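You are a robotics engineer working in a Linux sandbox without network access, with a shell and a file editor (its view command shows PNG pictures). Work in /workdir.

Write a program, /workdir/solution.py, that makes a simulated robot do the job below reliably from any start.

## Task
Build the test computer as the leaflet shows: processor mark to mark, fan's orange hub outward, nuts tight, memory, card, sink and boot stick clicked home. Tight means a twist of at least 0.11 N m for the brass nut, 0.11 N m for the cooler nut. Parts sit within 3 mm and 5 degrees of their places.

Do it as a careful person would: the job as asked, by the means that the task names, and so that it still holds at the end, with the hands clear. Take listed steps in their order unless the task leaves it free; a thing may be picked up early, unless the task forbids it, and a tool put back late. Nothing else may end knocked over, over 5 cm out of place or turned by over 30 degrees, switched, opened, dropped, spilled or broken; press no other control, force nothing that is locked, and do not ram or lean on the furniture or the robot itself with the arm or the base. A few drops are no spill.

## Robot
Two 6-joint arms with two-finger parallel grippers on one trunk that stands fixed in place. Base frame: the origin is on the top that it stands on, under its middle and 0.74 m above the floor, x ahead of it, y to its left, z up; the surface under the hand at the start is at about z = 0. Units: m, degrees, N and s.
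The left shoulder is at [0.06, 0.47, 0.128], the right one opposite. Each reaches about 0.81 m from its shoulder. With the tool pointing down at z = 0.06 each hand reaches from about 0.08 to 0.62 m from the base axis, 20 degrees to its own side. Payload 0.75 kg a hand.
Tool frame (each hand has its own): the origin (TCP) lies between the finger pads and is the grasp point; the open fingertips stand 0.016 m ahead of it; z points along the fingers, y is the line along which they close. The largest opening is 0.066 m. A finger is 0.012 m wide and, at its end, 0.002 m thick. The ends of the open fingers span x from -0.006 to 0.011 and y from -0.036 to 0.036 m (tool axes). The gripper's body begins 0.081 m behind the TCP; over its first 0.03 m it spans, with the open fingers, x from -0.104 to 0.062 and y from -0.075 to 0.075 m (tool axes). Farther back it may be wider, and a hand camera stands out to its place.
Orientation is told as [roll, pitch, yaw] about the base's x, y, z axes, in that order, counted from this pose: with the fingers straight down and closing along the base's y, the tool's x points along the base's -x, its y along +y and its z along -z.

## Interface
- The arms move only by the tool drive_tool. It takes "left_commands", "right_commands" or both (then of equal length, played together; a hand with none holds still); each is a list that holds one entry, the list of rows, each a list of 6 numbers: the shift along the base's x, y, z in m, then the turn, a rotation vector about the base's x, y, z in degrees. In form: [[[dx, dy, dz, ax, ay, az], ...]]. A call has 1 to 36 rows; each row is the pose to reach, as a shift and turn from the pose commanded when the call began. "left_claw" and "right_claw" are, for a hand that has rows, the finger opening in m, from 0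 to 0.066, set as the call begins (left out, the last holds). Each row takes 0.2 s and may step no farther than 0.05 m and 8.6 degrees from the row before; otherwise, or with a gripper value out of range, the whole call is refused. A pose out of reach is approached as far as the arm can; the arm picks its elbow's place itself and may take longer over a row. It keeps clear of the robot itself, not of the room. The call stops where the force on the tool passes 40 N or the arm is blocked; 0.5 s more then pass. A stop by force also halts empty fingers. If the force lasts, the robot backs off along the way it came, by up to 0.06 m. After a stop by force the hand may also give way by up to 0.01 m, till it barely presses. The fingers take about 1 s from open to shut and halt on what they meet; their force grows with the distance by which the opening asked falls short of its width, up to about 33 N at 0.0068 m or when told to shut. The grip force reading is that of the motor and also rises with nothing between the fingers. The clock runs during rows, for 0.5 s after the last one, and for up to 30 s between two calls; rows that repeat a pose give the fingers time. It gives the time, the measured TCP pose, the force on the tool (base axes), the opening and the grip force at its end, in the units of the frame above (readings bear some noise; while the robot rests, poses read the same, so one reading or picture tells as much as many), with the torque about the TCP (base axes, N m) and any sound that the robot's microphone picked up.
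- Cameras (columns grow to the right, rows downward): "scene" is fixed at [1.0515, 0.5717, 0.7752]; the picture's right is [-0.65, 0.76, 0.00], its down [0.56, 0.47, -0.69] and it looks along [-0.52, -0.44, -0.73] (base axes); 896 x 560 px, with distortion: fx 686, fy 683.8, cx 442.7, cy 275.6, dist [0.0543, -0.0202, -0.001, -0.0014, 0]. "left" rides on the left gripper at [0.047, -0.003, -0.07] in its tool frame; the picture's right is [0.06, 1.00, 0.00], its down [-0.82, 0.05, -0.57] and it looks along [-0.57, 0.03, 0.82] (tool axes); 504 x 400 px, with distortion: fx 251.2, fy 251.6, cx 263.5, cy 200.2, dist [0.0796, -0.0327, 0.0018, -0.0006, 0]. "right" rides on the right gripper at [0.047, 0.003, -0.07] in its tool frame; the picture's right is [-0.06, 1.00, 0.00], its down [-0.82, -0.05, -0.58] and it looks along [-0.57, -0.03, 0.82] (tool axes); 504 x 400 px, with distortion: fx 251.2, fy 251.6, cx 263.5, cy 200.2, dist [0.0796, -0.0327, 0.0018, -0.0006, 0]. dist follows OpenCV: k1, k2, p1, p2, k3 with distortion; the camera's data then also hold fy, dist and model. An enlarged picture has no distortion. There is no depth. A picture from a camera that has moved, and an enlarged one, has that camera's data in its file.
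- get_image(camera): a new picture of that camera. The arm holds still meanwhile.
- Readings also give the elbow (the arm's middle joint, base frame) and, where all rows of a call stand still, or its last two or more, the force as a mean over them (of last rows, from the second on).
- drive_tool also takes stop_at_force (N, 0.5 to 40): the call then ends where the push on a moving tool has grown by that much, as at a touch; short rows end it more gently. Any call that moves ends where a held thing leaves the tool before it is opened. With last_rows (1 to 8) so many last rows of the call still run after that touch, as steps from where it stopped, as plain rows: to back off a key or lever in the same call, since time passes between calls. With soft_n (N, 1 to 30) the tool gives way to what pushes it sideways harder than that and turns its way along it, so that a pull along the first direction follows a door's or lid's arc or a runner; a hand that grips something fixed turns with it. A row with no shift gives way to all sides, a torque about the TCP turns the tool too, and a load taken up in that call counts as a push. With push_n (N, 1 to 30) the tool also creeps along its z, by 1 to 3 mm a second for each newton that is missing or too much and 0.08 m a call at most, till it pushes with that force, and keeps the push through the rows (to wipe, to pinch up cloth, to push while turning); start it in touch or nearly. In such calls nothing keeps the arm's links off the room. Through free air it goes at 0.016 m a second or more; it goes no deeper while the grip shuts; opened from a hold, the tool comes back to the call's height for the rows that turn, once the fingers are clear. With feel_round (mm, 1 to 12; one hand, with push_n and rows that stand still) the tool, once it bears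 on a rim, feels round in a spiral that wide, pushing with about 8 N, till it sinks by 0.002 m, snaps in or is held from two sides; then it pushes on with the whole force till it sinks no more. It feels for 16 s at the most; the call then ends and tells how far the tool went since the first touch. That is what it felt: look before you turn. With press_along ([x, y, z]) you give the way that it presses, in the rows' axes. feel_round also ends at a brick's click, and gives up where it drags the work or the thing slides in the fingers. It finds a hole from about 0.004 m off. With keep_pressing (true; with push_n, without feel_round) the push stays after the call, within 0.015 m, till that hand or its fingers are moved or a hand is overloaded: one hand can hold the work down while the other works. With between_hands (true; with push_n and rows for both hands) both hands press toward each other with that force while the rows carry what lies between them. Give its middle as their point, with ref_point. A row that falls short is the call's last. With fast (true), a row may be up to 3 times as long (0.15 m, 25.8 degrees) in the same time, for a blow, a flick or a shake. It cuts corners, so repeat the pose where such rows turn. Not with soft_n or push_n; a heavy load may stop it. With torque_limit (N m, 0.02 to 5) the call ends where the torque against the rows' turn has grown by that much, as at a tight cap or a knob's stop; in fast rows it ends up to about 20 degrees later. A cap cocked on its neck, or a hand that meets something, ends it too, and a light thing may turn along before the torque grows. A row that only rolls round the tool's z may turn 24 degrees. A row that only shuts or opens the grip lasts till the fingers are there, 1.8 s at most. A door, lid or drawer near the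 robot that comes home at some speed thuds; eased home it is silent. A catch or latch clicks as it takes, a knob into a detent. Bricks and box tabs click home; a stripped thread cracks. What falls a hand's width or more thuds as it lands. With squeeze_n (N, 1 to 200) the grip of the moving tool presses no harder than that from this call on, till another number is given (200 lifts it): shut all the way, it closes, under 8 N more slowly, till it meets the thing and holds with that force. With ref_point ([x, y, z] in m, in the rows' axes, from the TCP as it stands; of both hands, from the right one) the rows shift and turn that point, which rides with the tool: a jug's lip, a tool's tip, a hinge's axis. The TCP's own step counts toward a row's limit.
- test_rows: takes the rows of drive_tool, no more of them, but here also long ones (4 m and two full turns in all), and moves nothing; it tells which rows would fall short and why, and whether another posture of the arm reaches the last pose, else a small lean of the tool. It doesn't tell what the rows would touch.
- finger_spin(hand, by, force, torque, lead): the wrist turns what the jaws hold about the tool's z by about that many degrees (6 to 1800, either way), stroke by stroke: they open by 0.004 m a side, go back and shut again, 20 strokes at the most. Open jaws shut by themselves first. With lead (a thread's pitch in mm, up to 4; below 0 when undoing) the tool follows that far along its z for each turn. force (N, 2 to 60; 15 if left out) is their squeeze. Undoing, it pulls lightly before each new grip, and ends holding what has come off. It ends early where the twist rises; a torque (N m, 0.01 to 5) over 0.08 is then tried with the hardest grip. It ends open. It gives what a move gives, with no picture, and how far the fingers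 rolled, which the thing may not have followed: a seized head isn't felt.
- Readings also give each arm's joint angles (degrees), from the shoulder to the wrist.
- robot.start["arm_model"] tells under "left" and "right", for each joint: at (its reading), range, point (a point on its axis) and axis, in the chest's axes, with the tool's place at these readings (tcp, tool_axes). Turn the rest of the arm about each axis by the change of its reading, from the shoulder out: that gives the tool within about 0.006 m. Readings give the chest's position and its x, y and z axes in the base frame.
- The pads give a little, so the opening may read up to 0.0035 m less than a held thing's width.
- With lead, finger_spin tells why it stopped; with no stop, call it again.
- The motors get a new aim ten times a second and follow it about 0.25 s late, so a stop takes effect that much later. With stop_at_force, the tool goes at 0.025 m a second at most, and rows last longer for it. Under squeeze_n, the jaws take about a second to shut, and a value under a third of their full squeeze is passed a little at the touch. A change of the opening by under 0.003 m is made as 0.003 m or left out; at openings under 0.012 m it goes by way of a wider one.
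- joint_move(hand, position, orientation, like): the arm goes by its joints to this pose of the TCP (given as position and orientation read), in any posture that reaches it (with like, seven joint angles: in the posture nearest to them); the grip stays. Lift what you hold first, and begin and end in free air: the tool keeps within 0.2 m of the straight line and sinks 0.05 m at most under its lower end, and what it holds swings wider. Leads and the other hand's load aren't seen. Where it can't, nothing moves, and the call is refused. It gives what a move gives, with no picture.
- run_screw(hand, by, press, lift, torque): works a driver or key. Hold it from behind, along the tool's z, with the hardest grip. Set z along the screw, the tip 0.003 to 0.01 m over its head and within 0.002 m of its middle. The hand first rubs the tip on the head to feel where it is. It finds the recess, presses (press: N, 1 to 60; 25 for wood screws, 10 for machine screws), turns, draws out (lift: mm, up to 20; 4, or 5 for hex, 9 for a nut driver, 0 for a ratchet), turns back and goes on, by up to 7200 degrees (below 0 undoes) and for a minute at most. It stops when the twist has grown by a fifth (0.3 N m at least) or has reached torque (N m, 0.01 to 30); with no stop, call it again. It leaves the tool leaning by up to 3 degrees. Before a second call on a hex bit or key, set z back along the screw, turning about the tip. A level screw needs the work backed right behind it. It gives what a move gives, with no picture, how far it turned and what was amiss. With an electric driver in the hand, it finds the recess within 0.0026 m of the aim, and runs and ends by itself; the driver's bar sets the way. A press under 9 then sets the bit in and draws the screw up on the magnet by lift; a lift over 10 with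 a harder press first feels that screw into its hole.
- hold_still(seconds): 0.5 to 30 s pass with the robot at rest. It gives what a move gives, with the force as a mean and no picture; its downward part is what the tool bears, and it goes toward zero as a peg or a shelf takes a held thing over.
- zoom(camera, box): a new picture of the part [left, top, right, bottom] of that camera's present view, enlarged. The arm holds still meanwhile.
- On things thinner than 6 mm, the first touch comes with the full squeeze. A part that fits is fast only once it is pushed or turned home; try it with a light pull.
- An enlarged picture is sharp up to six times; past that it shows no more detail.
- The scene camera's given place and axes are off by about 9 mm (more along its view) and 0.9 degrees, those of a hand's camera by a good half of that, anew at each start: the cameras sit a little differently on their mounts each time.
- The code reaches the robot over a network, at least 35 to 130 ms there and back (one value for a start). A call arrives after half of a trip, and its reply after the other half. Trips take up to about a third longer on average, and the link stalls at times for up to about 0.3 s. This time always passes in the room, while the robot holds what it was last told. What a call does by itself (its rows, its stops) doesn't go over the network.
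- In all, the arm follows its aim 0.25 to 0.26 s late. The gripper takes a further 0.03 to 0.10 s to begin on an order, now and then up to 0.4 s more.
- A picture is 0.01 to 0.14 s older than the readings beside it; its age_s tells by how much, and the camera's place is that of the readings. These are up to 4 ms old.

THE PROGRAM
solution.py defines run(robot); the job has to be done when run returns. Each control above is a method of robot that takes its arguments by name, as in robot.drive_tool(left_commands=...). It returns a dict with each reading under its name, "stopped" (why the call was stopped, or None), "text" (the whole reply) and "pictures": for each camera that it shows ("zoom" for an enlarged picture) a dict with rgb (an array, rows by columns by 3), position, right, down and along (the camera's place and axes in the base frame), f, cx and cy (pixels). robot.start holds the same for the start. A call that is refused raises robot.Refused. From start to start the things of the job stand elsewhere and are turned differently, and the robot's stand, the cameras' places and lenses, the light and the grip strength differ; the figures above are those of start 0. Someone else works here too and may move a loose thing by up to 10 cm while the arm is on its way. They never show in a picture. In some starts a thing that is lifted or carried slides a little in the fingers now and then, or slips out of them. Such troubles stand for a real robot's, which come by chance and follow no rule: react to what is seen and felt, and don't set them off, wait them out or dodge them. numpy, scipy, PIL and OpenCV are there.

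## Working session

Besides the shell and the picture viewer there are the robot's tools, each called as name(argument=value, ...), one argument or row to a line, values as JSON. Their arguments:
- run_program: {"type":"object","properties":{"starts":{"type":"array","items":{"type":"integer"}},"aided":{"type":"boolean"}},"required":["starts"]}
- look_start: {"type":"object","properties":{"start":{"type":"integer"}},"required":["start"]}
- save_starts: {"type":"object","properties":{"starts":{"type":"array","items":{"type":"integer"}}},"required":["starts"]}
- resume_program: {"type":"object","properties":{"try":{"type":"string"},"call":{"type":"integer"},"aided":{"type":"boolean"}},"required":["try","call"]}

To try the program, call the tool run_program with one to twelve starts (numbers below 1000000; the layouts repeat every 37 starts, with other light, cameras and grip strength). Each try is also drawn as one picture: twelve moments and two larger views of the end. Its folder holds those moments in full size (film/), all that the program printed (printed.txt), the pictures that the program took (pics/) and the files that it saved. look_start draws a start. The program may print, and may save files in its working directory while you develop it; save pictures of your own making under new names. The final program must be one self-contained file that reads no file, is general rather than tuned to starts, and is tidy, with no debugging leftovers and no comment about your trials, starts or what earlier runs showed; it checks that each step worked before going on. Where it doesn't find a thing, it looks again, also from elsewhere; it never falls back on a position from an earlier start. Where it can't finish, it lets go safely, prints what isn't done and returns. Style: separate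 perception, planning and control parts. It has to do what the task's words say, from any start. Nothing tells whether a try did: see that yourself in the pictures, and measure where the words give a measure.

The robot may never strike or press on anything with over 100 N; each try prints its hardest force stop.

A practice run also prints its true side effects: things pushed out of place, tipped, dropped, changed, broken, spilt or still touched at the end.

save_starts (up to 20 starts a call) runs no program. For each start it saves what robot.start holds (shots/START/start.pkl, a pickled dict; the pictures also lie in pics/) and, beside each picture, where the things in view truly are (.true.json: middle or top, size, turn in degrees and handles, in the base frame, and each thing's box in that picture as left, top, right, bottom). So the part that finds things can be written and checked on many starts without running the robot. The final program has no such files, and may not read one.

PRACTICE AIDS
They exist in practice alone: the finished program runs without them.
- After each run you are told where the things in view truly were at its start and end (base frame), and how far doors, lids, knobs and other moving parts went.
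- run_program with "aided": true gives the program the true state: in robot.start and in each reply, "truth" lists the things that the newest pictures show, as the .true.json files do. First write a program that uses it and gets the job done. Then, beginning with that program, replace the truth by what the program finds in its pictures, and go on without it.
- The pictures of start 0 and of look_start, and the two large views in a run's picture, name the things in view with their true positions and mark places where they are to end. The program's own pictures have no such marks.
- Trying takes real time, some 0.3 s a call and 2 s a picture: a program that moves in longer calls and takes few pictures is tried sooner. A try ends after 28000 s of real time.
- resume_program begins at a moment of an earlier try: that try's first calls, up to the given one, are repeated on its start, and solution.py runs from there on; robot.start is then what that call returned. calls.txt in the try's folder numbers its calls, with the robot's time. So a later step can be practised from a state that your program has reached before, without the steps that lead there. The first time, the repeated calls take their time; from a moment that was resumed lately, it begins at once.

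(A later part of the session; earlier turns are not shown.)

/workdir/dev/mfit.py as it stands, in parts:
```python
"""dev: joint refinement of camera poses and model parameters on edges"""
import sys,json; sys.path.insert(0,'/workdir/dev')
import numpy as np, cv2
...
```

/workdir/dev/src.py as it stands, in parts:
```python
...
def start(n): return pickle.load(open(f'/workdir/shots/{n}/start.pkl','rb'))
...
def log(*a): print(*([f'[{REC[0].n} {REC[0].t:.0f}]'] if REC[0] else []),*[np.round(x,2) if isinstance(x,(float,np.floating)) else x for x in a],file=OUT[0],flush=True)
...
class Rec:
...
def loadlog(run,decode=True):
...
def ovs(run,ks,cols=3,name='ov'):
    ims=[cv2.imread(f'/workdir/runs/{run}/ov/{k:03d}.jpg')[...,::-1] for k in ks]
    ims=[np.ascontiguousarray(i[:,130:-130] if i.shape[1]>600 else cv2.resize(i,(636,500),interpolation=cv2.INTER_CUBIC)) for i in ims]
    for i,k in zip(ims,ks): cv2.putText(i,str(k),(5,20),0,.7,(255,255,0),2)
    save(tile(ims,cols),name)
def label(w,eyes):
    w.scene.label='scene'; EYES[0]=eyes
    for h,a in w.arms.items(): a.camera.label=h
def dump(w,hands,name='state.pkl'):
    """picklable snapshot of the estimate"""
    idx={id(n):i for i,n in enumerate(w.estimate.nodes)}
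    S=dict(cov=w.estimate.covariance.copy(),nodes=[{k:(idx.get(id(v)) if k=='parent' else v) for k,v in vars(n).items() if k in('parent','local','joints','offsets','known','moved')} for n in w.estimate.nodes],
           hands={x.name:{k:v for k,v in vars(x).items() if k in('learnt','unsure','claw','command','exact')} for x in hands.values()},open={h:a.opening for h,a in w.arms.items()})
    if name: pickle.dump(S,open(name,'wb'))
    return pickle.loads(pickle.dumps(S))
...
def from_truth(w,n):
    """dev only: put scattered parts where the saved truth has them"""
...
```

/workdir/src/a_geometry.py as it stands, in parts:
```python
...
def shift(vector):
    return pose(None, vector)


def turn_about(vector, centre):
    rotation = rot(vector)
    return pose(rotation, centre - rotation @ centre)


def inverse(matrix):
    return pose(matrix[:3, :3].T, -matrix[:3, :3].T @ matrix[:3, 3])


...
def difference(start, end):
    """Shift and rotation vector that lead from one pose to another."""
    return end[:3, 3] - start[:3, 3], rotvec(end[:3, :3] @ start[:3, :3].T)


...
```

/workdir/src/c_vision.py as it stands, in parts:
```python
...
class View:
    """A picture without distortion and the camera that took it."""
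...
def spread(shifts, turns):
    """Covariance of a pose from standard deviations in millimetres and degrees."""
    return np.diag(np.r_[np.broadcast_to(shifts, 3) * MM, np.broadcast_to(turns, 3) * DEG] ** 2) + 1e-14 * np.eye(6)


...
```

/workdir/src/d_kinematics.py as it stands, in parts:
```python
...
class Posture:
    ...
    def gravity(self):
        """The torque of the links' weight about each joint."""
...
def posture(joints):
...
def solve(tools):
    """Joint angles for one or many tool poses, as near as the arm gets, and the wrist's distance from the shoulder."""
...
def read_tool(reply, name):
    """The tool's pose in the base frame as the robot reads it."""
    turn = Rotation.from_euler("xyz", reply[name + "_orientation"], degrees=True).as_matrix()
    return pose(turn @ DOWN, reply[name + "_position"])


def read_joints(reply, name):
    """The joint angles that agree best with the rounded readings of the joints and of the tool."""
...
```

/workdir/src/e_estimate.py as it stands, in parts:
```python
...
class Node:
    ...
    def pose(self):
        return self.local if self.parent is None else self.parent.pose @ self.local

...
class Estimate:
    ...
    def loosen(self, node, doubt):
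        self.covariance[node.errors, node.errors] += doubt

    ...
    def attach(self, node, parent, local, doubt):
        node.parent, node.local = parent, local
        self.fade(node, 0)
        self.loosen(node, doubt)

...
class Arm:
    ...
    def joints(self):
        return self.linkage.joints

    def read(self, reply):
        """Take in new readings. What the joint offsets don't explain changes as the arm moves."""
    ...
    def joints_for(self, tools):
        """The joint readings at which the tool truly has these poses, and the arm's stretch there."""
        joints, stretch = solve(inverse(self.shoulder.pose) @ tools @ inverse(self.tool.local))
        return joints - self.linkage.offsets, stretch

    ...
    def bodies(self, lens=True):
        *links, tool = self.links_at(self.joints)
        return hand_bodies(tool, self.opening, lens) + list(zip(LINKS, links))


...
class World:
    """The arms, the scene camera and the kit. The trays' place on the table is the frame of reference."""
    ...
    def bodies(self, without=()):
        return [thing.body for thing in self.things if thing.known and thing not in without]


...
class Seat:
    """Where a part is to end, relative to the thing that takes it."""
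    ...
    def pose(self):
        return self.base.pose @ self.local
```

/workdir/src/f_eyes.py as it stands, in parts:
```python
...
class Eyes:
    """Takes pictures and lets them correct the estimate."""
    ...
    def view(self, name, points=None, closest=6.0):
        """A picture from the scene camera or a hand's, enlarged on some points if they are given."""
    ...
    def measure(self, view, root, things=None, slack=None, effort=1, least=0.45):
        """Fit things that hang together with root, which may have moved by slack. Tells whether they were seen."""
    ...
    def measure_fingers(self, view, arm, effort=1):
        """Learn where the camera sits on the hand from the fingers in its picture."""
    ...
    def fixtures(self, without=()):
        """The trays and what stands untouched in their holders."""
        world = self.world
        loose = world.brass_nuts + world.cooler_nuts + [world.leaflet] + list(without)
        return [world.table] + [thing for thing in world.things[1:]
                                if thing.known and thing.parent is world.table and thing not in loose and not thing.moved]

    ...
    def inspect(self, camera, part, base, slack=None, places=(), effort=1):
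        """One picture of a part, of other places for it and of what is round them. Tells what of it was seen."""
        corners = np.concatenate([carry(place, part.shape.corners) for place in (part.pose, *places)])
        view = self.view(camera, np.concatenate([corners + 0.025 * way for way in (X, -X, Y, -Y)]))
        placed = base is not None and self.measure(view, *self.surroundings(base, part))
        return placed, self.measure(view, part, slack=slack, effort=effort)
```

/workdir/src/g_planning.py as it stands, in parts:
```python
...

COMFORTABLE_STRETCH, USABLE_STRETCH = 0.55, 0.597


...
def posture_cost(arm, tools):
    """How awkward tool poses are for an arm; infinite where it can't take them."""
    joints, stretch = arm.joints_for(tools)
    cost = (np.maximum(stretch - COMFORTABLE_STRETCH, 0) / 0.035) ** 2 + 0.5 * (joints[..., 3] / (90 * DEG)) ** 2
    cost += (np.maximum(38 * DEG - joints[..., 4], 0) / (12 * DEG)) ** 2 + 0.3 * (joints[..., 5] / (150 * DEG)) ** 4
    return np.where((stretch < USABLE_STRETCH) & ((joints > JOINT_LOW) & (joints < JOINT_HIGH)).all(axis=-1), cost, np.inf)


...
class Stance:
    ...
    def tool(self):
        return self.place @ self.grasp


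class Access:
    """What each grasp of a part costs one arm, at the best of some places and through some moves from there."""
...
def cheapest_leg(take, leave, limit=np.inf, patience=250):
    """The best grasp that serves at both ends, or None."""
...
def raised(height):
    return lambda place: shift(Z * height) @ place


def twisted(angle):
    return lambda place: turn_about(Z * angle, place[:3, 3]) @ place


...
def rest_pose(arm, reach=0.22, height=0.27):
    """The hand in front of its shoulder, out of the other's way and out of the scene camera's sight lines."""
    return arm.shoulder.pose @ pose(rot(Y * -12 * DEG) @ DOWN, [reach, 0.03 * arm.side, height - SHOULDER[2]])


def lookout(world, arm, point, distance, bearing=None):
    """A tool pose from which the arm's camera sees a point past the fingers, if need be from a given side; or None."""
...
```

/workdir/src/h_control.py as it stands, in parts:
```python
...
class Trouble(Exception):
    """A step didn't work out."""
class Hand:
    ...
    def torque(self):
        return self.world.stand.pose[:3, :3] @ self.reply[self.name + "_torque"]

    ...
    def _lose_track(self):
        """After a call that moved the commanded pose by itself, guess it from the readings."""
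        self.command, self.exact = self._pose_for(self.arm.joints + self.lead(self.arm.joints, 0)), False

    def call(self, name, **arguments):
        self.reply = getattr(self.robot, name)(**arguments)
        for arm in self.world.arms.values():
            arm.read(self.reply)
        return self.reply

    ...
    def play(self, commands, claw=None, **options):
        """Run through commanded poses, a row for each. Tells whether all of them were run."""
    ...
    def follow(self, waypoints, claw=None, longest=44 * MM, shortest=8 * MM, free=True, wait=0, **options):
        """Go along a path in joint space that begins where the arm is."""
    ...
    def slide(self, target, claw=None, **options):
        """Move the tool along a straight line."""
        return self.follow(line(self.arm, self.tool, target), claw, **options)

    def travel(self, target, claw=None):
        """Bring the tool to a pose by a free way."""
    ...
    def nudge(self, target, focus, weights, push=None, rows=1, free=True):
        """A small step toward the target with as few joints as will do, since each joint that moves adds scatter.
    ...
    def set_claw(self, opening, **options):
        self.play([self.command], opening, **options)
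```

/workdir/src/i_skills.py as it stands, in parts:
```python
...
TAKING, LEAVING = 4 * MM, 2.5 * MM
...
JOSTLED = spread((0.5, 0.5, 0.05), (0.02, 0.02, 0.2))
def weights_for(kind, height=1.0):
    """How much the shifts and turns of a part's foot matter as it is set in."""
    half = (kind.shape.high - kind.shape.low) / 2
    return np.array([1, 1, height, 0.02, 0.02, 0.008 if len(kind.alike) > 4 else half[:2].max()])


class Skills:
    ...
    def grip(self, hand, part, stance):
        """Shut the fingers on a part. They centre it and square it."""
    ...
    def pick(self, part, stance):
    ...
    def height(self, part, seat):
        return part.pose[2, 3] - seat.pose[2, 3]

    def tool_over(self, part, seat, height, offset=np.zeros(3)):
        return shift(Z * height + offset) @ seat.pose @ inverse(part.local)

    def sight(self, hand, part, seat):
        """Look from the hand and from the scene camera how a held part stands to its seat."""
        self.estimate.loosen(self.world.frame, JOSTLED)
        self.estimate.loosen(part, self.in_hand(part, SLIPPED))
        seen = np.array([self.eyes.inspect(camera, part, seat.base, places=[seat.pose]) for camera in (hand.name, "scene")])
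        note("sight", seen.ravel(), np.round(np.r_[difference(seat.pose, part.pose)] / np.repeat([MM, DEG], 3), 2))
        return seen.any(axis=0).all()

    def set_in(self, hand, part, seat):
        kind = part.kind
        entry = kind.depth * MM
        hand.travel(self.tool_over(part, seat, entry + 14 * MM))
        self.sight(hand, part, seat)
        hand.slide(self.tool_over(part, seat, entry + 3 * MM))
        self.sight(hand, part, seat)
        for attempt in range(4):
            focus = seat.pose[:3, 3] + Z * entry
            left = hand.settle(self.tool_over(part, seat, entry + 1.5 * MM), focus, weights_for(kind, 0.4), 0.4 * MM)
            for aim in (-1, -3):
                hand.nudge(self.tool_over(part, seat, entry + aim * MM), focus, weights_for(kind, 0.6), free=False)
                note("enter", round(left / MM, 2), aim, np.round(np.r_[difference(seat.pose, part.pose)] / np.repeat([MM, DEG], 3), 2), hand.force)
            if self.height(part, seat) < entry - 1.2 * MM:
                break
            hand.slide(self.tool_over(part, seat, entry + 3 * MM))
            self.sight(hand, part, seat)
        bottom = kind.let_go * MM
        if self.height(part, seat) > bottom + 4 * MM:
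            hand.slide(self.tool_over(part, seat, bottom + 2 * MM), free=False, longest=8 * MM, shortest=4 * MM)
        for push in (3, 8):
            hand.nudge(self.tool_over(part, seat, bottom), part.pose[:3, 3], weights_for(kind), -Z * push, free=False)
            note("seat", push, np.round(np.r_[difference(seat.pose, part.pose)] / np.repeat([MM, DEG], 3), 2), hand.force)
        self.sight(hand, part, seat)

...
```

```bash
cd /workdir; sed -n '14,200p' runs/011_start2/log.txt | cut -c1-170
```

```text
[16 34] ===== main board 1.92 [np.float64(7.500000000000012), np.float64(7.500000000000012)]
[18 40]    #13 right trays: ok s=0.68 n=115 z=0.6 [ 0.5 -0.  -0.1] [ 0.1 -0.1  0. ]
[18 40]    #14 right main board: ok s=0.66 n=436 z=1.0 [-0.7  0.4 -0.1] [ 0.2 -0.2  0.1]
[21 43] at grasp 0.78 [-0.5 -0.2 -1.7]
[22 45] grip main board 44.0 44.5 32.7
[23 46] lifted [ 0.41  0.19 -8.1 ] [-0.08 -0.07 -0.09] 44.0
[24 46]    #15 right main board: ok s=0.63 n=394 z=0.5 [-0.  -0.2  0.2] [-0.   0.7  0.1]
[26 50]    #16 right frame: NO s=0.00 n=0 z=0.0 [0. 0. 0.] [0. 0. 0.]
[26 50]    #17 right main board: ok s=0.62 n=377 z=1.0 [-0.   0.1 -0.4] [ 0.  -0.9 -0.1]
[27 50]    #18 scene frame: ok s=0.63 n=552 z=0.9 [-0.   0.6 -0.3] [-0.  0. -0.]
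[27 50]    #19 scene main board: ok s=0.65 n=457 z=1.7 [ 0.2  0.4 -0.1] [-0.3  0.2 -0. ]
[27 50] sight [False  True  True  True] [-0.12 -1.61 20.04 -0.39 -0.53  0.01]
[29 51]    #20 right frame: NO s=0.00 n=0 z=0.0 [0. 0. 0.] [0. 0. 0.]
[29 51]    #21 right main board: ok s=0.66 n=382 z=0.8 [0.  0.  0.4] [ 0.   0.8 -0. ]
[30 51]    #22 scene frame: ok s=0.64 n=537 z=0.4 [ 0.   0.  -0.1] [ 0. -0.  0.]
[30 51]    #23 scene main board: ok s=0.52 n=454 z=1.9 [-0.3 -0.1  0.3] [-0.1 -0.2 -0.1]
[30 51] sight [False  True  True  True] [-1.1  -1.   10.02 -0.51  0.66 -0.06]
[36 56] enter 0.63 -1 [ 1.06  0.25  8.93 -0.22  0.2   0.08] [-4.55 -6.66 -3.  ]
[37 57] enter 0.63 -3 [-0.32  0.63  5.62 -0.34  0.5   0.05] [-5.45 -6.96 -3.8 ]
[39 59] seat 3 [ 0.23 -0.06  0.42 -0.13  0.01 -0.16] [-5.48 -9.36  1.  ]
[40 60] seat 8 [ 0.23 -0.06  0.02 -0.13  0.04 -0.14] [-0.21  0.    8.3 ]
[41 60]    #24 right frame: NO s=0.00 n=0 z=0.0 [0. 0. 0.] [0. 0. 0.]
[41 60]    #25 right main board: ok s=0.63 n=390 z=0.6 [-0.   0.   0.1] [ 0.1  0.5 -0.1]
[42 60]    #26 scene frame: ok s=0.66 n=530 z=0.3 [-0.  -0.1 -0.1] [ 0. -0. -0.]
[42 60]    #27 scene main board: ok s=0.67 n=439 z=1.2 [-0.2 -0.2  0.3] [-0.1 -0.2 -0. ]
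[42 60] sight [False  True  True  True] [ 0.06 -0.13  0.31 -0.17  0.36 -0.24]
[46 64]    #28 right frame: NO s=0.00 n=0 z=0.0 [0. 0. 0.] [0. 0. 0.]
[46 64]    #29 right main board: ok s=0.70 n=418 z=1.6 [-0.3 -1.  -1.6] [-0.4 -0.4  0.1]
[47 64]    #30 scene frame: ok s=0.66 n=526 z=0.2 [ 0. -0. -0.] [ 0. -0. -0.]
[47 64]    #31 scene main board: ok s=0.62 n=518 z=1.8 [-0.4 -0.   0.2] [ 0.   0.3 -0. ]
[47 64] RESULT main board [ 0.42  0.28  0.62 -0.15 -0.11 -0.14]
[48 70] ===== chipset sink 1.48 [np.float64(22.500000000000018), np.float64(22.636978878106103)]
[50 74]    #32 left trays: ok s=0.71 n=387 z=1.4 [ 0.7  0.  -0.9] [-0.1 -0.   0.2]
[50 74]    #33 left chipset sink: ok s=0.77 n=637 z=2.2 [-0.2 -0.2  0.5] [-1.1 -0.2 -0.1]
[55 79] at grasp 2.14 [ 0.49 -1.9  -1.5 ]
[56 80] grip chipset sink 23.0 24.0 33.5
[57 81] lifted [-0.29  0.7  -4.9 ] [ 0.05 -0.11  0.  ] 23.0
[58 81]    #34 left chipset sink: ok s=0.81 n=626 z=1.0 [ 0.1 -0.   0.3] [ 1.5  0.2 -0.7]
[60 89]    #35 left main board: ok s=0.65 n=384 z=1.7 [-0.3 -1.3  0.9] [-0.5  0.3 -0.1]
[60 89]    #36 left chipset sink: ok s=0.79 n=621 z=0.4 [ 0.   0.1 -0. ] [0.3 0.1 0. ]
[61 89]    #37 scene main board: ok s=0.67 n=282 z=2.0 [-0.   0.3 -0.2] [0.1 0.  0. ]
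[61 89]    #38 scene chipset sink: NO s=0.41 n=137 z=0.7 [ 0.1 -0.1  0. ] [ 0.   0.1 -0. ]
[61 89] sight [ True  True  True False] [ 0.26  1.09 16.21  0.64  0.11  0.32]
[63 91]    #39 left main board: ok s=0.68 n=387 z=0.8 [-0.1 -0.3  0.1] [-0.1  0.  -0.1]
[63 91]    #40 left chipset sink: ok s=0.78 n=624 z=0.5 [-0.1 -0.   0.1] [-0.1  0.   0. ]
[64 91]    #41 scene main board: ok s=0.61 n=249 z=1.2 [-0.   0.2 -0.1] [0. 0. 0.]
[64 91]    #42 scene chipset sink: ok s=0.55 n=117 z=1.2 [-0.1  0.1 -0.1] [-0.1  0.1  0. ]
[64 91] sight [ True  True  True  True] [-0.57  0.23  5.03 -0.03 -0.13 -0.17]
[68 94] enter 0.28 -1 [ 0.67 -0.95  5.41 -0.51 -0.36  0.03] [ 0.39 -1.3   2.  ]
[69 95] enter 0.28 -3 [-0.03  0.09  1.7  -0.4  -0.17  0.46] [ 7.05 -6.05  1.4 ]
[70 96] seat 3 [ 0.02 -0.17  1.53 -0.58 -0.27  0.53] [-0.8  1.6  7.8]
[71 97] seat 8 [ 0.15 -0.27  1.33 -0.6  -0.45  0.29] [ 3.46 -3.44 13.2 ]
[72 97]    #43 left main board: ok s=0.68 n=387 z=0.9 [ 0.   0.1 -0.3] [ 0.  -0.   0.1]
[72 97]    #44 left chipset sink: ok s=0.77 n=602 z=0.2 [-0.  -0.   0.1] [ 0.  0. -0.]
[73 97]    #45 scene main board: ok s=0.65 n=237 z=0.6 [-0.  -0.2 -0. ] [ 0.  0. -0.]
[73 97]    #46 scene chipset sink: ok s=0.59 n=99 z=1.2 [ 0.   0.1 -0.2] [-0.1  0.   0. ]
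[73 97] sight [ True  True  True  True] [ 0.11 -0.3   1.53 -0.68 -0.38  0.21]
[74 98] push 14 [ 0.15 -0.27  1.17 -0.91 -0.38  0.41] [ 5.55 -3.66 15.7 ]
[75 99]    TEXT heard: snap
[75 99] push 20 [ 0.3  -0.43  0.4  -1.11 -0.5   0.46] [ 7.63 -5.97 19.81]
[76 100] push 26 [ 0.31 -0.43  0.4  -1.12 -0.57  0.39] [ 7.31 -7.88 23.8 ]
[77 101] push 32 [ 0.21 -0.46  0.32 -1.21 -0.6   0.32] [ 8.32 -6.09 27.91]
[81 104]    #47 left main board: ok s=0.69 n=452 z=0.7 [-0.   0.3 -0.2] [ 0. -0. -0.]
[81 104]    #48 left chipset sink: ok s=0.75 n=641 z=1.8 [ 0.2 -0.6  1.4] [1.4 0.6 0.6]
[82 104]    #49 scene main board: ok s=0.67 n=236 z=0.8 [0.  0.1 0. ] [0. 0. 0.]
[82 104]    #50 scene chipset sink: ok s=0.85 n=410 z=2.0 [-0.2  0.2 -0.3] [-0.1  0.3  0.1]
[82 104] RESULT chipset sink [ 0.18  0.15  0.45 -0.01  0.2   0.73]
[82 104] ===== brass nut 1.24 [np.float64(0.0), np.float64(0.026503095553528894)]
[84 110]    #51 left trays: ok s=0.64 n=187 z=1.5 [ 0.5 -0.   1.3] [-0.  -0.1 -0. ]
[84 110]    #52 left brass nut: ok s=0.76 n=155 z=0.6 [-0.   0.6 -0. ] [-0.1 -0.2 -0. ]
[86 112] at grasp 0.78 [ 4.19 -1.43  0.5 ]
[87 113] grip brass nut 14.6 15.7 32.8
[88 114] lifted [ 1.  -0.7 -4.2] [-0.04 -0.03  0.04] 14.6
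[89 114]    #53 left brass nut: ok s=0.70 n=155 z=1.3 [-0.4  0.2 -0.8] [-0.4 -0.7 -0. ]
[91 118]    #54 left main board: ok s=0.58 n=590 z=1.7 [-0.  -0.4 -0.5] [-0.   0.3  0.1]
[91 118]    #55 left brass nut: ok s=0.62 n=166 z=1.1 [ 0.1  0.1 -0.4] [-0.3  0.5  0.1]
[92 118]    #56 scene main board: ok s=0.54 n=185 z=0.8 [-0.3 -0.1  0.1] [0.  0.  0.1]
[92 118]    #57 scene brass nut: ok s=0.75 n=84 z=1.9 [ 0.2  0.2 -0.4] [0.1 0.1 0.1]
[92 118] sight [ True  True  True  True] [ 1.56  2.36 21.37  0.1   0.29  0.07]
[94 119]    #58 left main board: ok s=0.56 n=575 z=1.3 [ 0.3 -0.1 -0.1] [-0.   0.1  0.1]
[94 119]    #59 left brass nut: ok s=0.65 n=166 z=0.2 [-0.  0. -0.] [ 0. -0.  0.]
[95 119]    #60 scene main board: ok s=0.58 n=145 z=0.7 [-0.1  0.   0.1] [ 0.  -0.  -0.1]
[95 119]    #61 scene brass nut: ok s=0.83 n=76 z=0.6 [ 0.1 -0.1  0. ] [0. 0. 0.]
[95 119] sight [ True  True  True  True] [ 1.59  2.46  9.51  0.1  -0.02  0.17]
[98 122] enter 0.38 -1 [ 0.26 -0.17  6.45 -0.3   0.4   0.07] [-10.13   9.27  -0.31]
[99 123] enter 0.38 -3 [ 0.14  0.04  6.25 -0.22  0.47  0.37] [-5.96  5.34  0.1 ]
[101 124]    #62 left main board: ok s=0.56 n=564 z=0.7 [ 0.2 -0.3  0.1] [-0. -0. -0.]
[101 124]    #63 left brass nut: ok s=0.62 n=171 z=0.2 [-0.  0. -0.] [ 0.  -0.1  0. ]
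[102 124]    #64 scene main board: ok s=0.55 n=167 z=0.8 [-0.1  0.2  0. ] [ 0.  0. -0.]
[102 124]    #65 scene brass nut: ok s=0.77 n=79 z=1.5 [-0.2  0.1 -0. ] [-0. -0. -0.]
[102 124] sight [ True  True  True  True] [ 0.06  0.52 11.85  0.19 -0.4  -0.1 ]
[109 130] enter 2.02 -1 [-0.68  0.46  5.54 -0.43 -0.7   0.32] [ 4.66 -5.33  1.8 ]
[110 131] enter 2.02 -3 [-0.68  0.71  4.03 -0.28 -0.68  0.32] [-5.07  4.93  4.1 ]
[112 133] seat 3 [-0.79  0.68  3.85  0.01  0.03  0.02] [ 3.16 -4.03 13.6 ]
[113 133] seat 8 [-0.81  0.6   3.84 -0.2  -0.17  0.02] [-6.57  6.14 13.49]
[114 133]    #66 left main board: ok s=0.56 n=533 z=0.8 [-0.4  0.1 -0.1] [-0.   0.1  0.1]
[114 133]    #67 left brass nut: ok s=0.66 n=183 z=0.4 [ 0.  -0.   0.1] [-0.  0. -0.]
[115 133]    #68 scene main board: ok s=0.59 n=140 z=0.3 [-0.   0.1  0. ] [ 0. -0. -0.]
[115 133]    #69 scene brass nut: ok s=0.89 n=70 z=0.8 [ 0.1 -0.1  0. ] [ 0.1 -0.  -0. ]
[115 133] sight [ True  True  True  True] [-0.33  0.44  4.11 -0.14 -0.3  -0.09]
[116 136] turn 30 [  0.48  -0.27  -0.17   0.02   0.09 -29.56] [-9.84  8.07 -1.21] [0.09 0.07 0.09]
[117 137] turn 60 [  0.47  -0.89  -0.26  -0.09   0.03 -59.85] [-8.46  6.06 -2.11] [-0.12 -0.2   0.07]
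[118 138] turn 90 [  0.39  -0.95  -0.7    0.1    0.01 -89.63] [ 2.58 -3.82 -2.6 ] [-0.03  0.12  0.09]
[121 142]    #70 left main board: ok s=0.53 n=509 z=1.3 [ 0.2 -0.6 -0.3] [0.  0.2 0.1]
[121 142]    #71 left brass nut: ok s=0.67 n=195 z=1.7 [-0.4  0.4  0.3] [-0.5 -0.2  0. ]
[122 142]    #72 scene main board: ok s=0.58 n=134 z=0.3 [0.  0.1 0. ] [0. 0. 0.]
[122 142]    #73 scene brass nut: ok s=0.89 n=93 z=0.4 [ 0.   0.1 -0.1] [ 0. -0.  0.]
[122 142] NUT [-0.31  0.35  3.95 -0.41 -0.27  0.  ]
[125 146] grip brass nut 14.6 15.7 32.5
[126 147] turn 30 [  0.17  -0.38  -0.41  -0.05   0.16 -29.77] [-9.16  6.16 -0.21] [ 0.01 -0.06  0.05]
[127 148] turn 60 [  0.25  -0.48  -0.17  -0.14  -0.13 -59.68] [-10.64   8.07  -0.11] [0.08 0.04 0.1 ]
[128 150] turn 90 [ -0.15  -0.62  -0.3   -0.1   -0.07 -89.85] [-7.77  4.25  0.59] [-0.07  0.02  0.06]
[131 154]    #74 left main board: ok s=0.53 n=508 z=0.9 [ 0.3 -0.2 -0.2] [-0.   0.1  0. ]
[131 154]    #75 left brass nut: ok s=0.67 n=196 z=1.8 [-0.5  0.4  0.3] [-0.1 -0.4  0. ]
[132 154]    #76 scene main board: ok s=0.59 n=138 z=0.4 [-0.  0.  0.] [ 0. -0. -0.]
[132 154]    #77 scene brass nut: ok s=0.85 n=94 z=0.8 [ 0.1  0.1 -0.2] [-0. -0. -0.]
[132 154] NUT [-0.27  0.39  3.82 -0.15 -0.48  0.  ]
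[135 157] grip brass nut 14.6 15.7 32.9
[136 158] turn 30 [  0.07  -0.21  -0.17  -0.12  -0.03 -29.76] [-6.86  5.75  0.99] [ 0.1  -0.    0.07]
[137 160] turn 60 [  0.31  -0.53  -0.22  -0.08  -0.06 -59.86] [-8.45  7.76  0.49] [0.04 0.03 0.08]
[138 161] turn 90 [  0.45  -0.79  -0.15  -0.02  -0.22 -89.85] [  9.42 -10.37   3.41] [0.16 0.12 0.06]
[141 165]    #78 left main board: ok s=0.56 n=522 z=1.3 [-0.1 -0.4 -0.2] [-0.   0.2  0.1]
[141 165]    #79 left brass nut: ok s=0.64 n=194 z=1.7 [-0.5  0.3 -0.5] [-0.2 -0.6  0. ]
[142 165]    #80 scene main board: ok s=0.58 n=131 z=0.3 [0. 0. 0.] [ 0.  0. -0.]
[142 165]    #81 scene brass nut: ok s=0.89 n=86 z=1.4 [ 0.1  0.2 -0.3] [ 0.  -0.1  0. ]
[142 165] NUT [-0.26  0.39  3.61 -0.15 -0.7   0.  ]
[145 168] grip brass nut 14.6 15.7 33.0
[146 170] turn 30 [  0.18  -0.19  -0.35   0.03   0.38 -29.87] [-11.53  10.78   0.09] [-0.16 -0.17  0.07]
[147 171] turn 60 [  0.05  -0.44  -0.21   0.15   0.29 -59.97] [ 0.68 -1.51  7.3 ] [0.03 0.16 0.08]
[148 172] turn 90 [  0.14  -0.74  -0.25   0.19  -0.01 -90.07] [-7.35  7.15 -5.01] [-0.1  -0.08  0.05]
[151 176]    #82 left main board: ok s=0.54 n=503 z=0.8 [ 0.1  0.1 -0.2] [0.  0.1 0.1]
[151 176]    #83 left brass nut: ok s=0.68 n=196 z=2.4 [-0.6  0.2 -1.5] [-0.2 -0.5  0. ]
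[152 176]    #84 scene main board: ok s=0.55 n=142 z=0.3 [0. 0. 0.] [ 0.  0. -0.]
[152 176]    #85 scene brass nut: ok s=0.87 n=96 z=2.3 [ 0.1  0.3 -0.5] [-0.  -0.1  0. ]
[152 176] NUT [-0.35  0.41  3.52 -0.19 -0.54  0.  ]
[155 180] grip brass nut 14.6 15.7 33.1
[156 181] turn 30 [ -0.03  -0.17  -0.06   0.07   0.1  -29.75] [-10.93   9.68  -0.21] [-0.12 -0.16  0.07]
[157 182] turn 60 [ -0.12  -0.43   0.02  -0.01   0.05 -60.06] [-4.87  3.23 -3.31] [ 0.21 -0.05  0.07]
[158 184] turn 90 [ -0.11  -0.55  -0.19  -0.    -0.   -89.74] [ 6.36 -5.84  2.01] [0.12 0.11 0.06]
[161 188]    #86 left main board: ok s=0.53 n=496 z=0.5 [ 0.1  0.  -0.1] [ 0.  0. -0.]
[161 188]    #87 left brass nut: ok s=0.67 n=197 z=1.7 [-0.5  0.4  0.3] [-0.4 -0.4  0. ]
[162 188]    #88 scene main board: ok s=0.57 n=135 z=0.5 [-0. -0.  0.] [ 0.  0. -0.]
[162 188]    #89 scene brass nut: ok s=0.90 n=97 z=0.3 [-0.  0. -0.] [ 0. -0.  0.]
[162 188] NUT [-0.36  0.3   3.21 -0.34 -0.38  0.  ]
[165 191] grip brass nut 14.6 15.7 32.8
[166 192] turn 30 [  0.14  -0.36   0.15  -0.04   0.03 -29.81] [ 3.68 -3.03  1.4 ] [0.15 0.13 0.09]
[167 194] turn 60 [  0.32  -0.38   0.03   0.    -0.06 -59.92] [ 3.87 -3.73  3.4 ] [0.2  0.19 0.05]
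[168 195] turn 90 [  0.02  -0.64  -0.06  -0.05   0.2  -89.92] [-0.  -0.5 -0.9] [ 0.06 -0.08  0.05]
[171 199]    #90 left main board: ok s=0.55 n=490 z=0.7 [-0.1 -0.1 -0.3] [-0.   0.   0.1]
[171 199]    #91 left brass nut: ok s=0.68 n=199 z=1.8 [-0.5  0.3  0.2] [-0.2 -0.3  0. ]
[172 199]    #92 scene main board: ok s=0.58 n=135 z=0.4 [0. 0. 0.] [ 0.  0. -0.]
[172 199]    #93 scene brass nut: ok s=0.91 n=98 z=1.1 [ 0.1  0.1 -0.2] [-0.  -0.1  0. ]
[172 199] NUT [-0.34  0.37  3.13 -0.28 -0.32  0.  ]
[175 202] grip brass nut 14.6 15.7 32.6
[176 204] turn 30 [  0.15  -0.37  -0.23  -0.07  -0.08 -29.78] [ 4.47 -3.83  0.41] [-0.11  0.19  0.08]
[177 205] turn 60 [  0.11  -0.53  -0.09  -0.19  -0.15 -59.95] [ 8.14 -8.06  4.31] [0.18 0.11 0.06]
[178 206] turn 90 [  0.17  -0.77  -0.41  -0.28   0.14 -90.05] [ 6.35 -6.84  6.11] [0.14 0.2  0.1 ]
[181 210]    #94 left main board: ok s=0.54 n=503 z=1.0 [-0.3  0.3  0.1] [-0.  -0.   0.1]
[181 210]    #95 left brass nut: ok s=0.67 n=199 z=2.1 [-0.6  0.4  0.4] [-0.1 -0.5  0. ]
[182 210]    #96 scene main board: NO s=0.37 n=136 z=0.7 [ 0.  0. -0.] [-0. -0. -0.]
[182 210]    #97 scene brass nut: ok s=0.51 n=95 z=1.2 [-0.1  0.1 -0.2] [-0. -0.  0.]
[182 210] NUT [-0.48  0.5   2.95 -0.15 -0.58 -0.  ]
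[185 214] grip brass nut 14.6 15.7 32.9
[186 215] turn 30 [ -0.19   0.15  -0.05   0.04   0.18 -29.64] [0.8  0.29 2.1 ] [0.11 0.11 0.07]
[187 216] turn 60 [ -0.17  -0.2    0.06  -0.02  -0.   -59.52] [0.2 0.9 3.5] [0.16 0.15 0.07]
[188 218] turn 90 [ -0.22  -0.3   -0.12   0.04   0.16 -89.71] [-2.09  1.81  0.2 ] [-0.06 -0.09  0.08]
[191 222]    #98 left main board: ok s=0.53 n=499 z=1.2 [ 0.1  0.4 -0.1] [-0.   0.   0.2]
[191 222]    #99 left brass nut: ok s=0.65 n=198 z=2.0 [-0.6  0.3  0. ] [-0.3 -0.5  0. ]
[192 222]    #100 scene main board: NO s=0.34 n=139 z=0.6 [ 0.  0. -0.] [-0. -0. -0.]
[192 222]    #101 scene brass nut: NO s=0.38 n=100 z=1.1 [-0.   0.1 -0.2] [-0. -0.  0.]
[192 222] NUT [-0.46  0.26  3.06 -0.3  -0.53  0.  ]
[195 225] grip brass nut 14.6 15.7 33.1
```

```bash
cd /workdir
cat > dev/servo.py <<'E'
from src import *
def joints_log(run):
    L=loadlog(run,False); cmd={}; prev={h:read_joints(L[0][2],h) for h in SIDES}; out=[]
    for i,(n,k,r) in enumerate(L[1:],1):
        if n=='zoom':
            if r.get('snap'): cmd={h:v['command'] for h,v in r['snap']['hands'].items()}
            continue
        for h in SIDES:
            q=read_joints(r,h)
            if n=='joint_move' and k['hand']==h: cmd[h]=pose(Rotation.from_euler('xyz',k['orientation'],degrees=True).as_matrix()@DOWN,k['position'])
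            if h+'_commands' in k and h in cmd:
                row=np.array(k[h+'_commands'][0][-1]); cmd[h]=pose(rot(row[3:]*DEG)@cmd[h][:3,:3],cmd[h][:3,3]+row[:3])
                aim=solve(shift(-SHOULDER*[1,SIDES[h],1])@cmd[h])[0]
                out.append((i,h,len(k[h+'_commands'][0]),q,q-prev[h],aim-q-SAG*posture(q).gravity(),r))
            prev[h]=q
    return out
if __name__=='__main__':
    a,b=map(int,sys.argv[2:4])
    for i,h,n,q,d,e,r in joints_log(sys.argv[1]):
        if a<=i<=b: print(i,h[0],n,'moved',d/DEG,'lead',e/DEG)
    print(q/DEG)
E
./py dev/servo.py 011_start2 49 55; ./py dev/servo.py 011_start2 100 111; ./py -c "
from src import *
ovs('011_start2',[93,97,101,47,49,99])"
```

```text
49 l 17 moved [-35.11  68.5  -36.95  22.54  -7.64  46.09] lead [ 0.27  0.83  0.45  0.06 -0.39  0.13]
51 l 3 moved [ 0.61  1.29  1.81 -0.61 -4.21  0.28] lead [ 0.18  0.9   0.4  -0.09 -0.28 -0.04]
52 l 1 moved [ 0.01  0.47 -0.06  0.57 -0.31 -0.35] lead [-0.09  0.76 -0.08  0.21 -0.12 -0.29]
53 l 1 moved [ 0.02  0.07  0.01  0.51 -0.07 -0.24] lead [-0.11 -0.07 -0.15 -0.18  0.05 -0.27]
54 l 1 moved [-0.01 -0.32  0.05 -0.15  0.07 -0.33] lead [-0.07 -0.68 -0.19 -0.33  0.11 -0.03]
55 l 1 moved [-0.04 -0.02 -0.02 -0.74  0.2   0.35] lead [ 0.39  0.08 -0.12 -0.33 -0.27  0.57]
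[-41.44  48.76  39.72   0.97  92.13 -83.61]
100 l 1 moved [-0.27 -0.56 -0.06  0.76  0.27  0.15] lead [-0.29 -0.82  0.21 -0.02 -0.02  0.13]
103 l 1 moved [-0.02 -0.02  0.38 -0.25 -0.88  0.  ] lead [-0.04  1.04 -0.23  0.01  0.25 -0.21]
104 l 1 moved [ 0.06 -0.04  1.25  0.05 -0.69 -0.04] lead [-0.11  0.09 -0.12  0.27  0.71 -0.16]
105 l 1 moved [ 0.01 -0.27  0.49 -0.01 -0.45  0.01] lead [-0.07 -0.97 -0.85  0.09  0.22 -0.21]
106 l 1 moved [-0.   -0.87  0.14 -0.06 -0.54  0.03] lead [-0.05 -0.45 -0.49  0.14  0.45 -0.23]
107 l 1 moved [-0.02 -0.07  0.37  0.02  0.07 -0.02] lead [-0.04  1.33 -0.72  0.05  0.57 -0.18]
108 l 1 moved [ 0.    0.46  0.02 -0.    0.24 -0.32] lead [-0.06  0.87 -0.37  0.08  0.07 -0.31]
109 l 1 moved [ 0.01  0.03  0.04 -0.02 -0.3   0.01] lead [-0.07  0.14 -0.4   0.09  0.05 -0.11]
110 l 1 moved [-0.02  0.14  0.03  0.1  -0.05 -0.03] lead [-0.03  1.05 -0.38 -0.03 -0.04 -0.07]
111 l 2 moved [ 0.09  0.95 -1.78 -0.23  1.65  0.62] lead [ 0.18  1.29 -1.06 -0.05  0.17  0.02]
[-41.44  48.76  39.72   0.97  92.13 -83.61]
```

View /workdir/pics/ov.png

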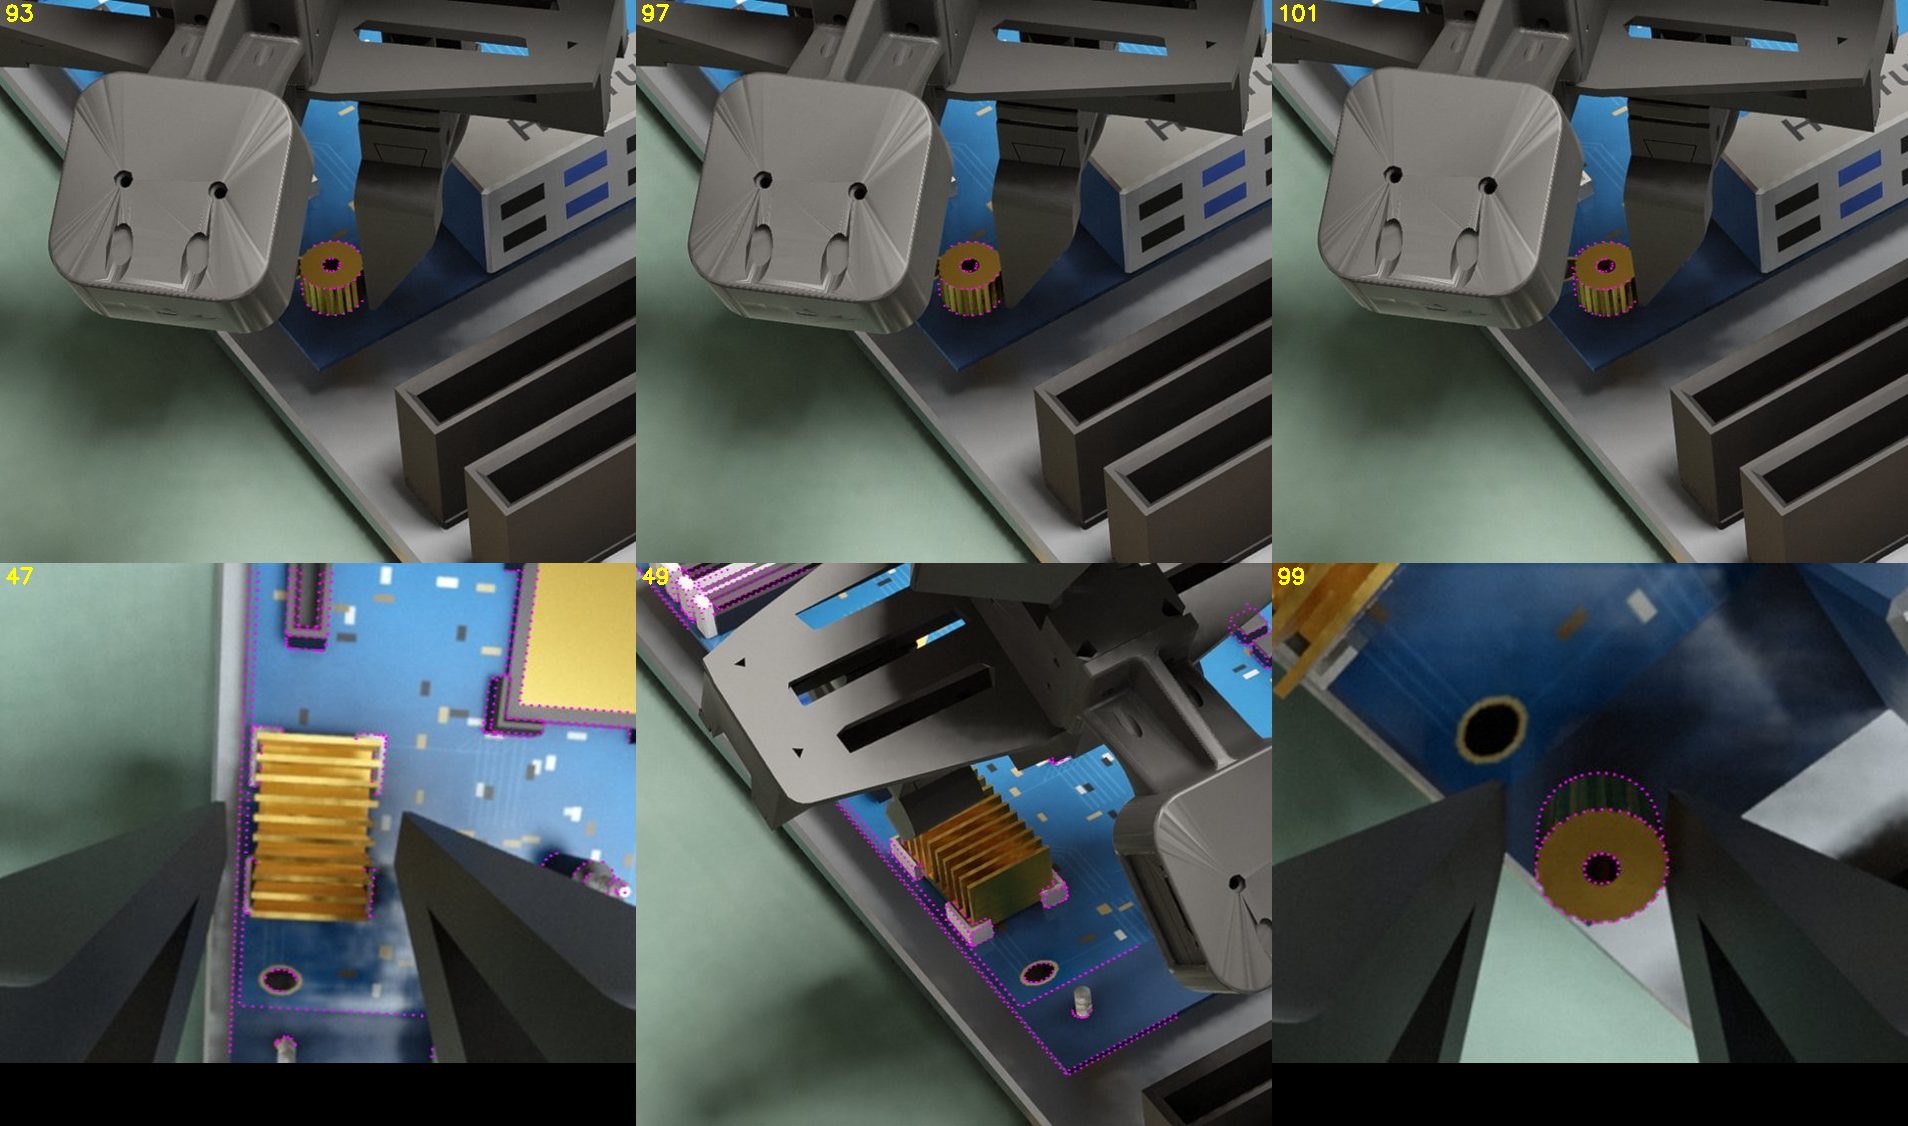

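```bash
cd /workdir; cat >> dev/src.py <<'E'
def begin(robot):
    """dev: wrap the robot, locate and calibrate"""
    robot=Rec(robot); n=int(os.getcwd().split('start')[-1])
    w=World(robot.start); eyes=Eyes(robot,w); label(w,eyes); K=Skills(robot,w,eyes); robot.snap=lambda:dump(w,K.hands,None)
    P=robot.start['pictures']; from_truth(w,n)
    eyes.measure(View(P['scene'],w.scene),w.table,eyes.fixtures(),effort=4)
    for h,a in w.arms.items(): eyes.measure_fingers(View(P[h],a.camera),a,2)
    for a,x in K.hands.items(): x.travel(rest_pose(a))
    for ys in ((-480,-150),(150,520)):
        v=eyes.view('scene',box((-290,200),ys,(0,60),None).corners*MM); eyes.measure(v,w.table,eyes.fixtures())
    for a,x in K.hands.items():
        for p,d in (((30,320,0),.3),((60,200,0),.22)):
            x.travel(lookout(w,a,np.array(p)*[1,a.side,1]*MM,d)); v=eyes.view(a.name); eyes.measure_fingers(v,a); eyes.measure(v,w.table,eyes.fixtures(),effort=3)
        x.travel(rest_pose(a))
    return robot,n,w,eyes,K
def dd(a,b): return np.round(np.r_[difference(a,b)]/np.repeat([MM,DEG],3),1)
E
python3 - <<'E'
p='/workdir/src/g_planning.py'; s=open(p).read()
s=s.replace('''COMFORTABLE_STRETCH, USABLE_STRETCH = 0.55, 0.597
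''','''USABLE_STRETCH = 0.597
''')
s=s.replace('''    cost = (np.maximum(stretch - COMFORTABLE_STRETCH, 0) / 0.035) ** 2 + 0.5''','''    cost = 0.09 / np.maximum(FULL_STRETCH + 0.005 - stretch, 0.001) + 0.5''')
open(p,'w').write(s)
p='/workdir/src/i_skills.py'; s=open(p).read()
s=s.replace('''            for aim in (-1, -3):
                hand.nudge(self.tool_over(part, seat, entry + aim * MM), focus, weights_for(kind, 0.6), free=False)''','''            for aim in (2, 6):
                hand.nudge(self.tool_over(part, seat, entry - 1.5 * MM), focus, weights_for(kind, 0.6), -Z * aim, free=False)''')
open(p,'w').write(s)
E
cat > solution.py <<'E'
import sys,os,traceback; sys.path.insert(0,'/workdir/dev')
from src import *
def noise(robot,w,K):
    a=w.arms['left']; x=K.hands[a]
    T=w.stand.pose@pose(rot(Z*-40*DEG)@rot(Y*-20*DEG)@DOWN,[.43,.16,.2]); x.travel(T); q=a.joints.copy(); log('stretch',a.joints_for(T)[1])
    A,B=(a.nominal@posture(q+s*DEG*np.array([1,1,-2,2,2,2])).tool for s in(-1.5,1.5))
    for mode in('jm','d1','d3','stop','fast','claw'):
        P=[]
        for i in range(9):
            for C in(A,B):
                if mode=='jm':
                    x.call('joint_move',hand='left',position=C[:3,3].tolist(),orientation=Rotation.from_matrix(C[:3,:3]@DOWN).as_euler('xyz',degrees=True).tolist()); x.command=C
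                else: x.play([C]*(3 if mode=='d3' else 1),.03 if mode=='claw' else None,**({'stop_at_force':40} if mode=='stop' and C is B else {'fast':True} if mode=='fast' else {}))
            P.append(np.r_[difference(B,read_tool(x.reply,'left'))]/np.repeat([MM,DEG],3))
        log(mode,np.mean(P,0),np.std(P,0))
def run(robot):
    robot,n,w,eyes,K=begin(robot)
    if n==2: return noise(robot,w,K)
    F,B=w.frame,w.board; Lf,Rt=w.arms['left'],w.arms['right']
    def direct(arm,th,seat,extra=[]):
        k=th.kind; obs=w.bodies([th]); moves=[raised(k.let_go*MM),raised((k.depth+8)*MM)]+extra
        leg=cheapest_leg(Access(arm,k,[th.pose],[raised(0),raised(.03)],obs,TAKING),Access(arm,k,[seat.pose@s for s in k.alike],moves,obs,LEAVING))
        log('=====',th.name,leg and leg.cost,leg and np.array([np.degrees(np.arccos(-s.tool[2,2])) for s in(leg.take,leg.leave)]))
        if not leg: raise Trouble('no leg')
        seat=Seat(seat.base,inverse(seat.base.pose)@leg.leave.place); x=K.hands[arm]
        K.pick(th,leg.take); return x,leg,seat
    th=w.brass_nuts[1]; th.kind.depth=7; ARC=120
    x,leg,seat=direct(Lf,th,Seat(F,at(-66,89,138)),[twisted(-ARC/2*DEG),twisted(-ARC*DEG)])
    if n==76:
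        x.travel(K.tool_over(th,seat,.022)); K.sight(x,th,seat); x.slide(K.tool_over(th,seat,.011,np.array([.0015,.0015,0]))); log('before',dd(seat.pose,th.pose))
        x.play([x.command]*2,push_n=8,feel_round=4,press_along=[0,0,-1]); x._lose_track(); log('after',dd(seat.pose,th.pose),x.force); K.sight(x,th,seat)
        for i in range(3):
            x.call('finger_spin',hand='left',by=1200,force=30,torque=.2,lead=.7); log('spin',dd(seat.pose,th.pose),x.torque)
            if 'tight' in x.reply['text'] or 'twist' in x.reply['text']: break
        return
    th.kind.depth=9; K.set_in(x,th,seat); c=seat.pose[:3,3]; tight=0
    for stroke in range(40):
        T0=x.tool; P0=th.pose; h=K.height(th,seat); step=ARC if stroke<(11 if n==39 else 100) else 10
        for a in range(step,ARC+1,step):
            path=Lf.joints_for(np.array([turn_about(Z*-b*DEG,c)@shift(-Z*.001)@T0 for b in range(a-step+10,a+1,10)]))[0]
            ok=x.follow(path,free=False,shortest=.04,**({'torque_limit':.2} if n!=39 else {})); log('turn',stroke,a,dd(P0,th.pose),x.torque)
            tight+=(not ok) or x.torque[2]>.2
        P1=th.pose; x.set_claw(.021)
        w.estimate.attach(th,F,inverse(F.pose)@pose(seat.pose[:3,:3],np.r_[seat.pose[:2,3],P1[2,3]]),spread((.3,.3,1),(1,1,.01)))
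        T1=th.pose@leg.leave.grasp; now=-(np.r_[difference(P0,P1)][5])/DEG
        x.follow(Lf.joints_for(np.array([turn_about(Z*-a*DEG,c)@T1 for a in np.linspace(now,0,10)]))[0],shortest=.04)
        if stroke%3==2 or tight:
            w.estimate.loosen(F,JOSTLED)
            for cam in('left','scene'): eyes.inspect(cam,th,F)
            log('NUT',stroke,dd(seat.pose,th.pose)); c=seat.pose[:3,3]
        if tight>(16 if n==39 else 2): break
        K.grip(x,th,leg.leave)
    x.slide(raised(.04)(x.tool))
E
```

```text
(no output)
```

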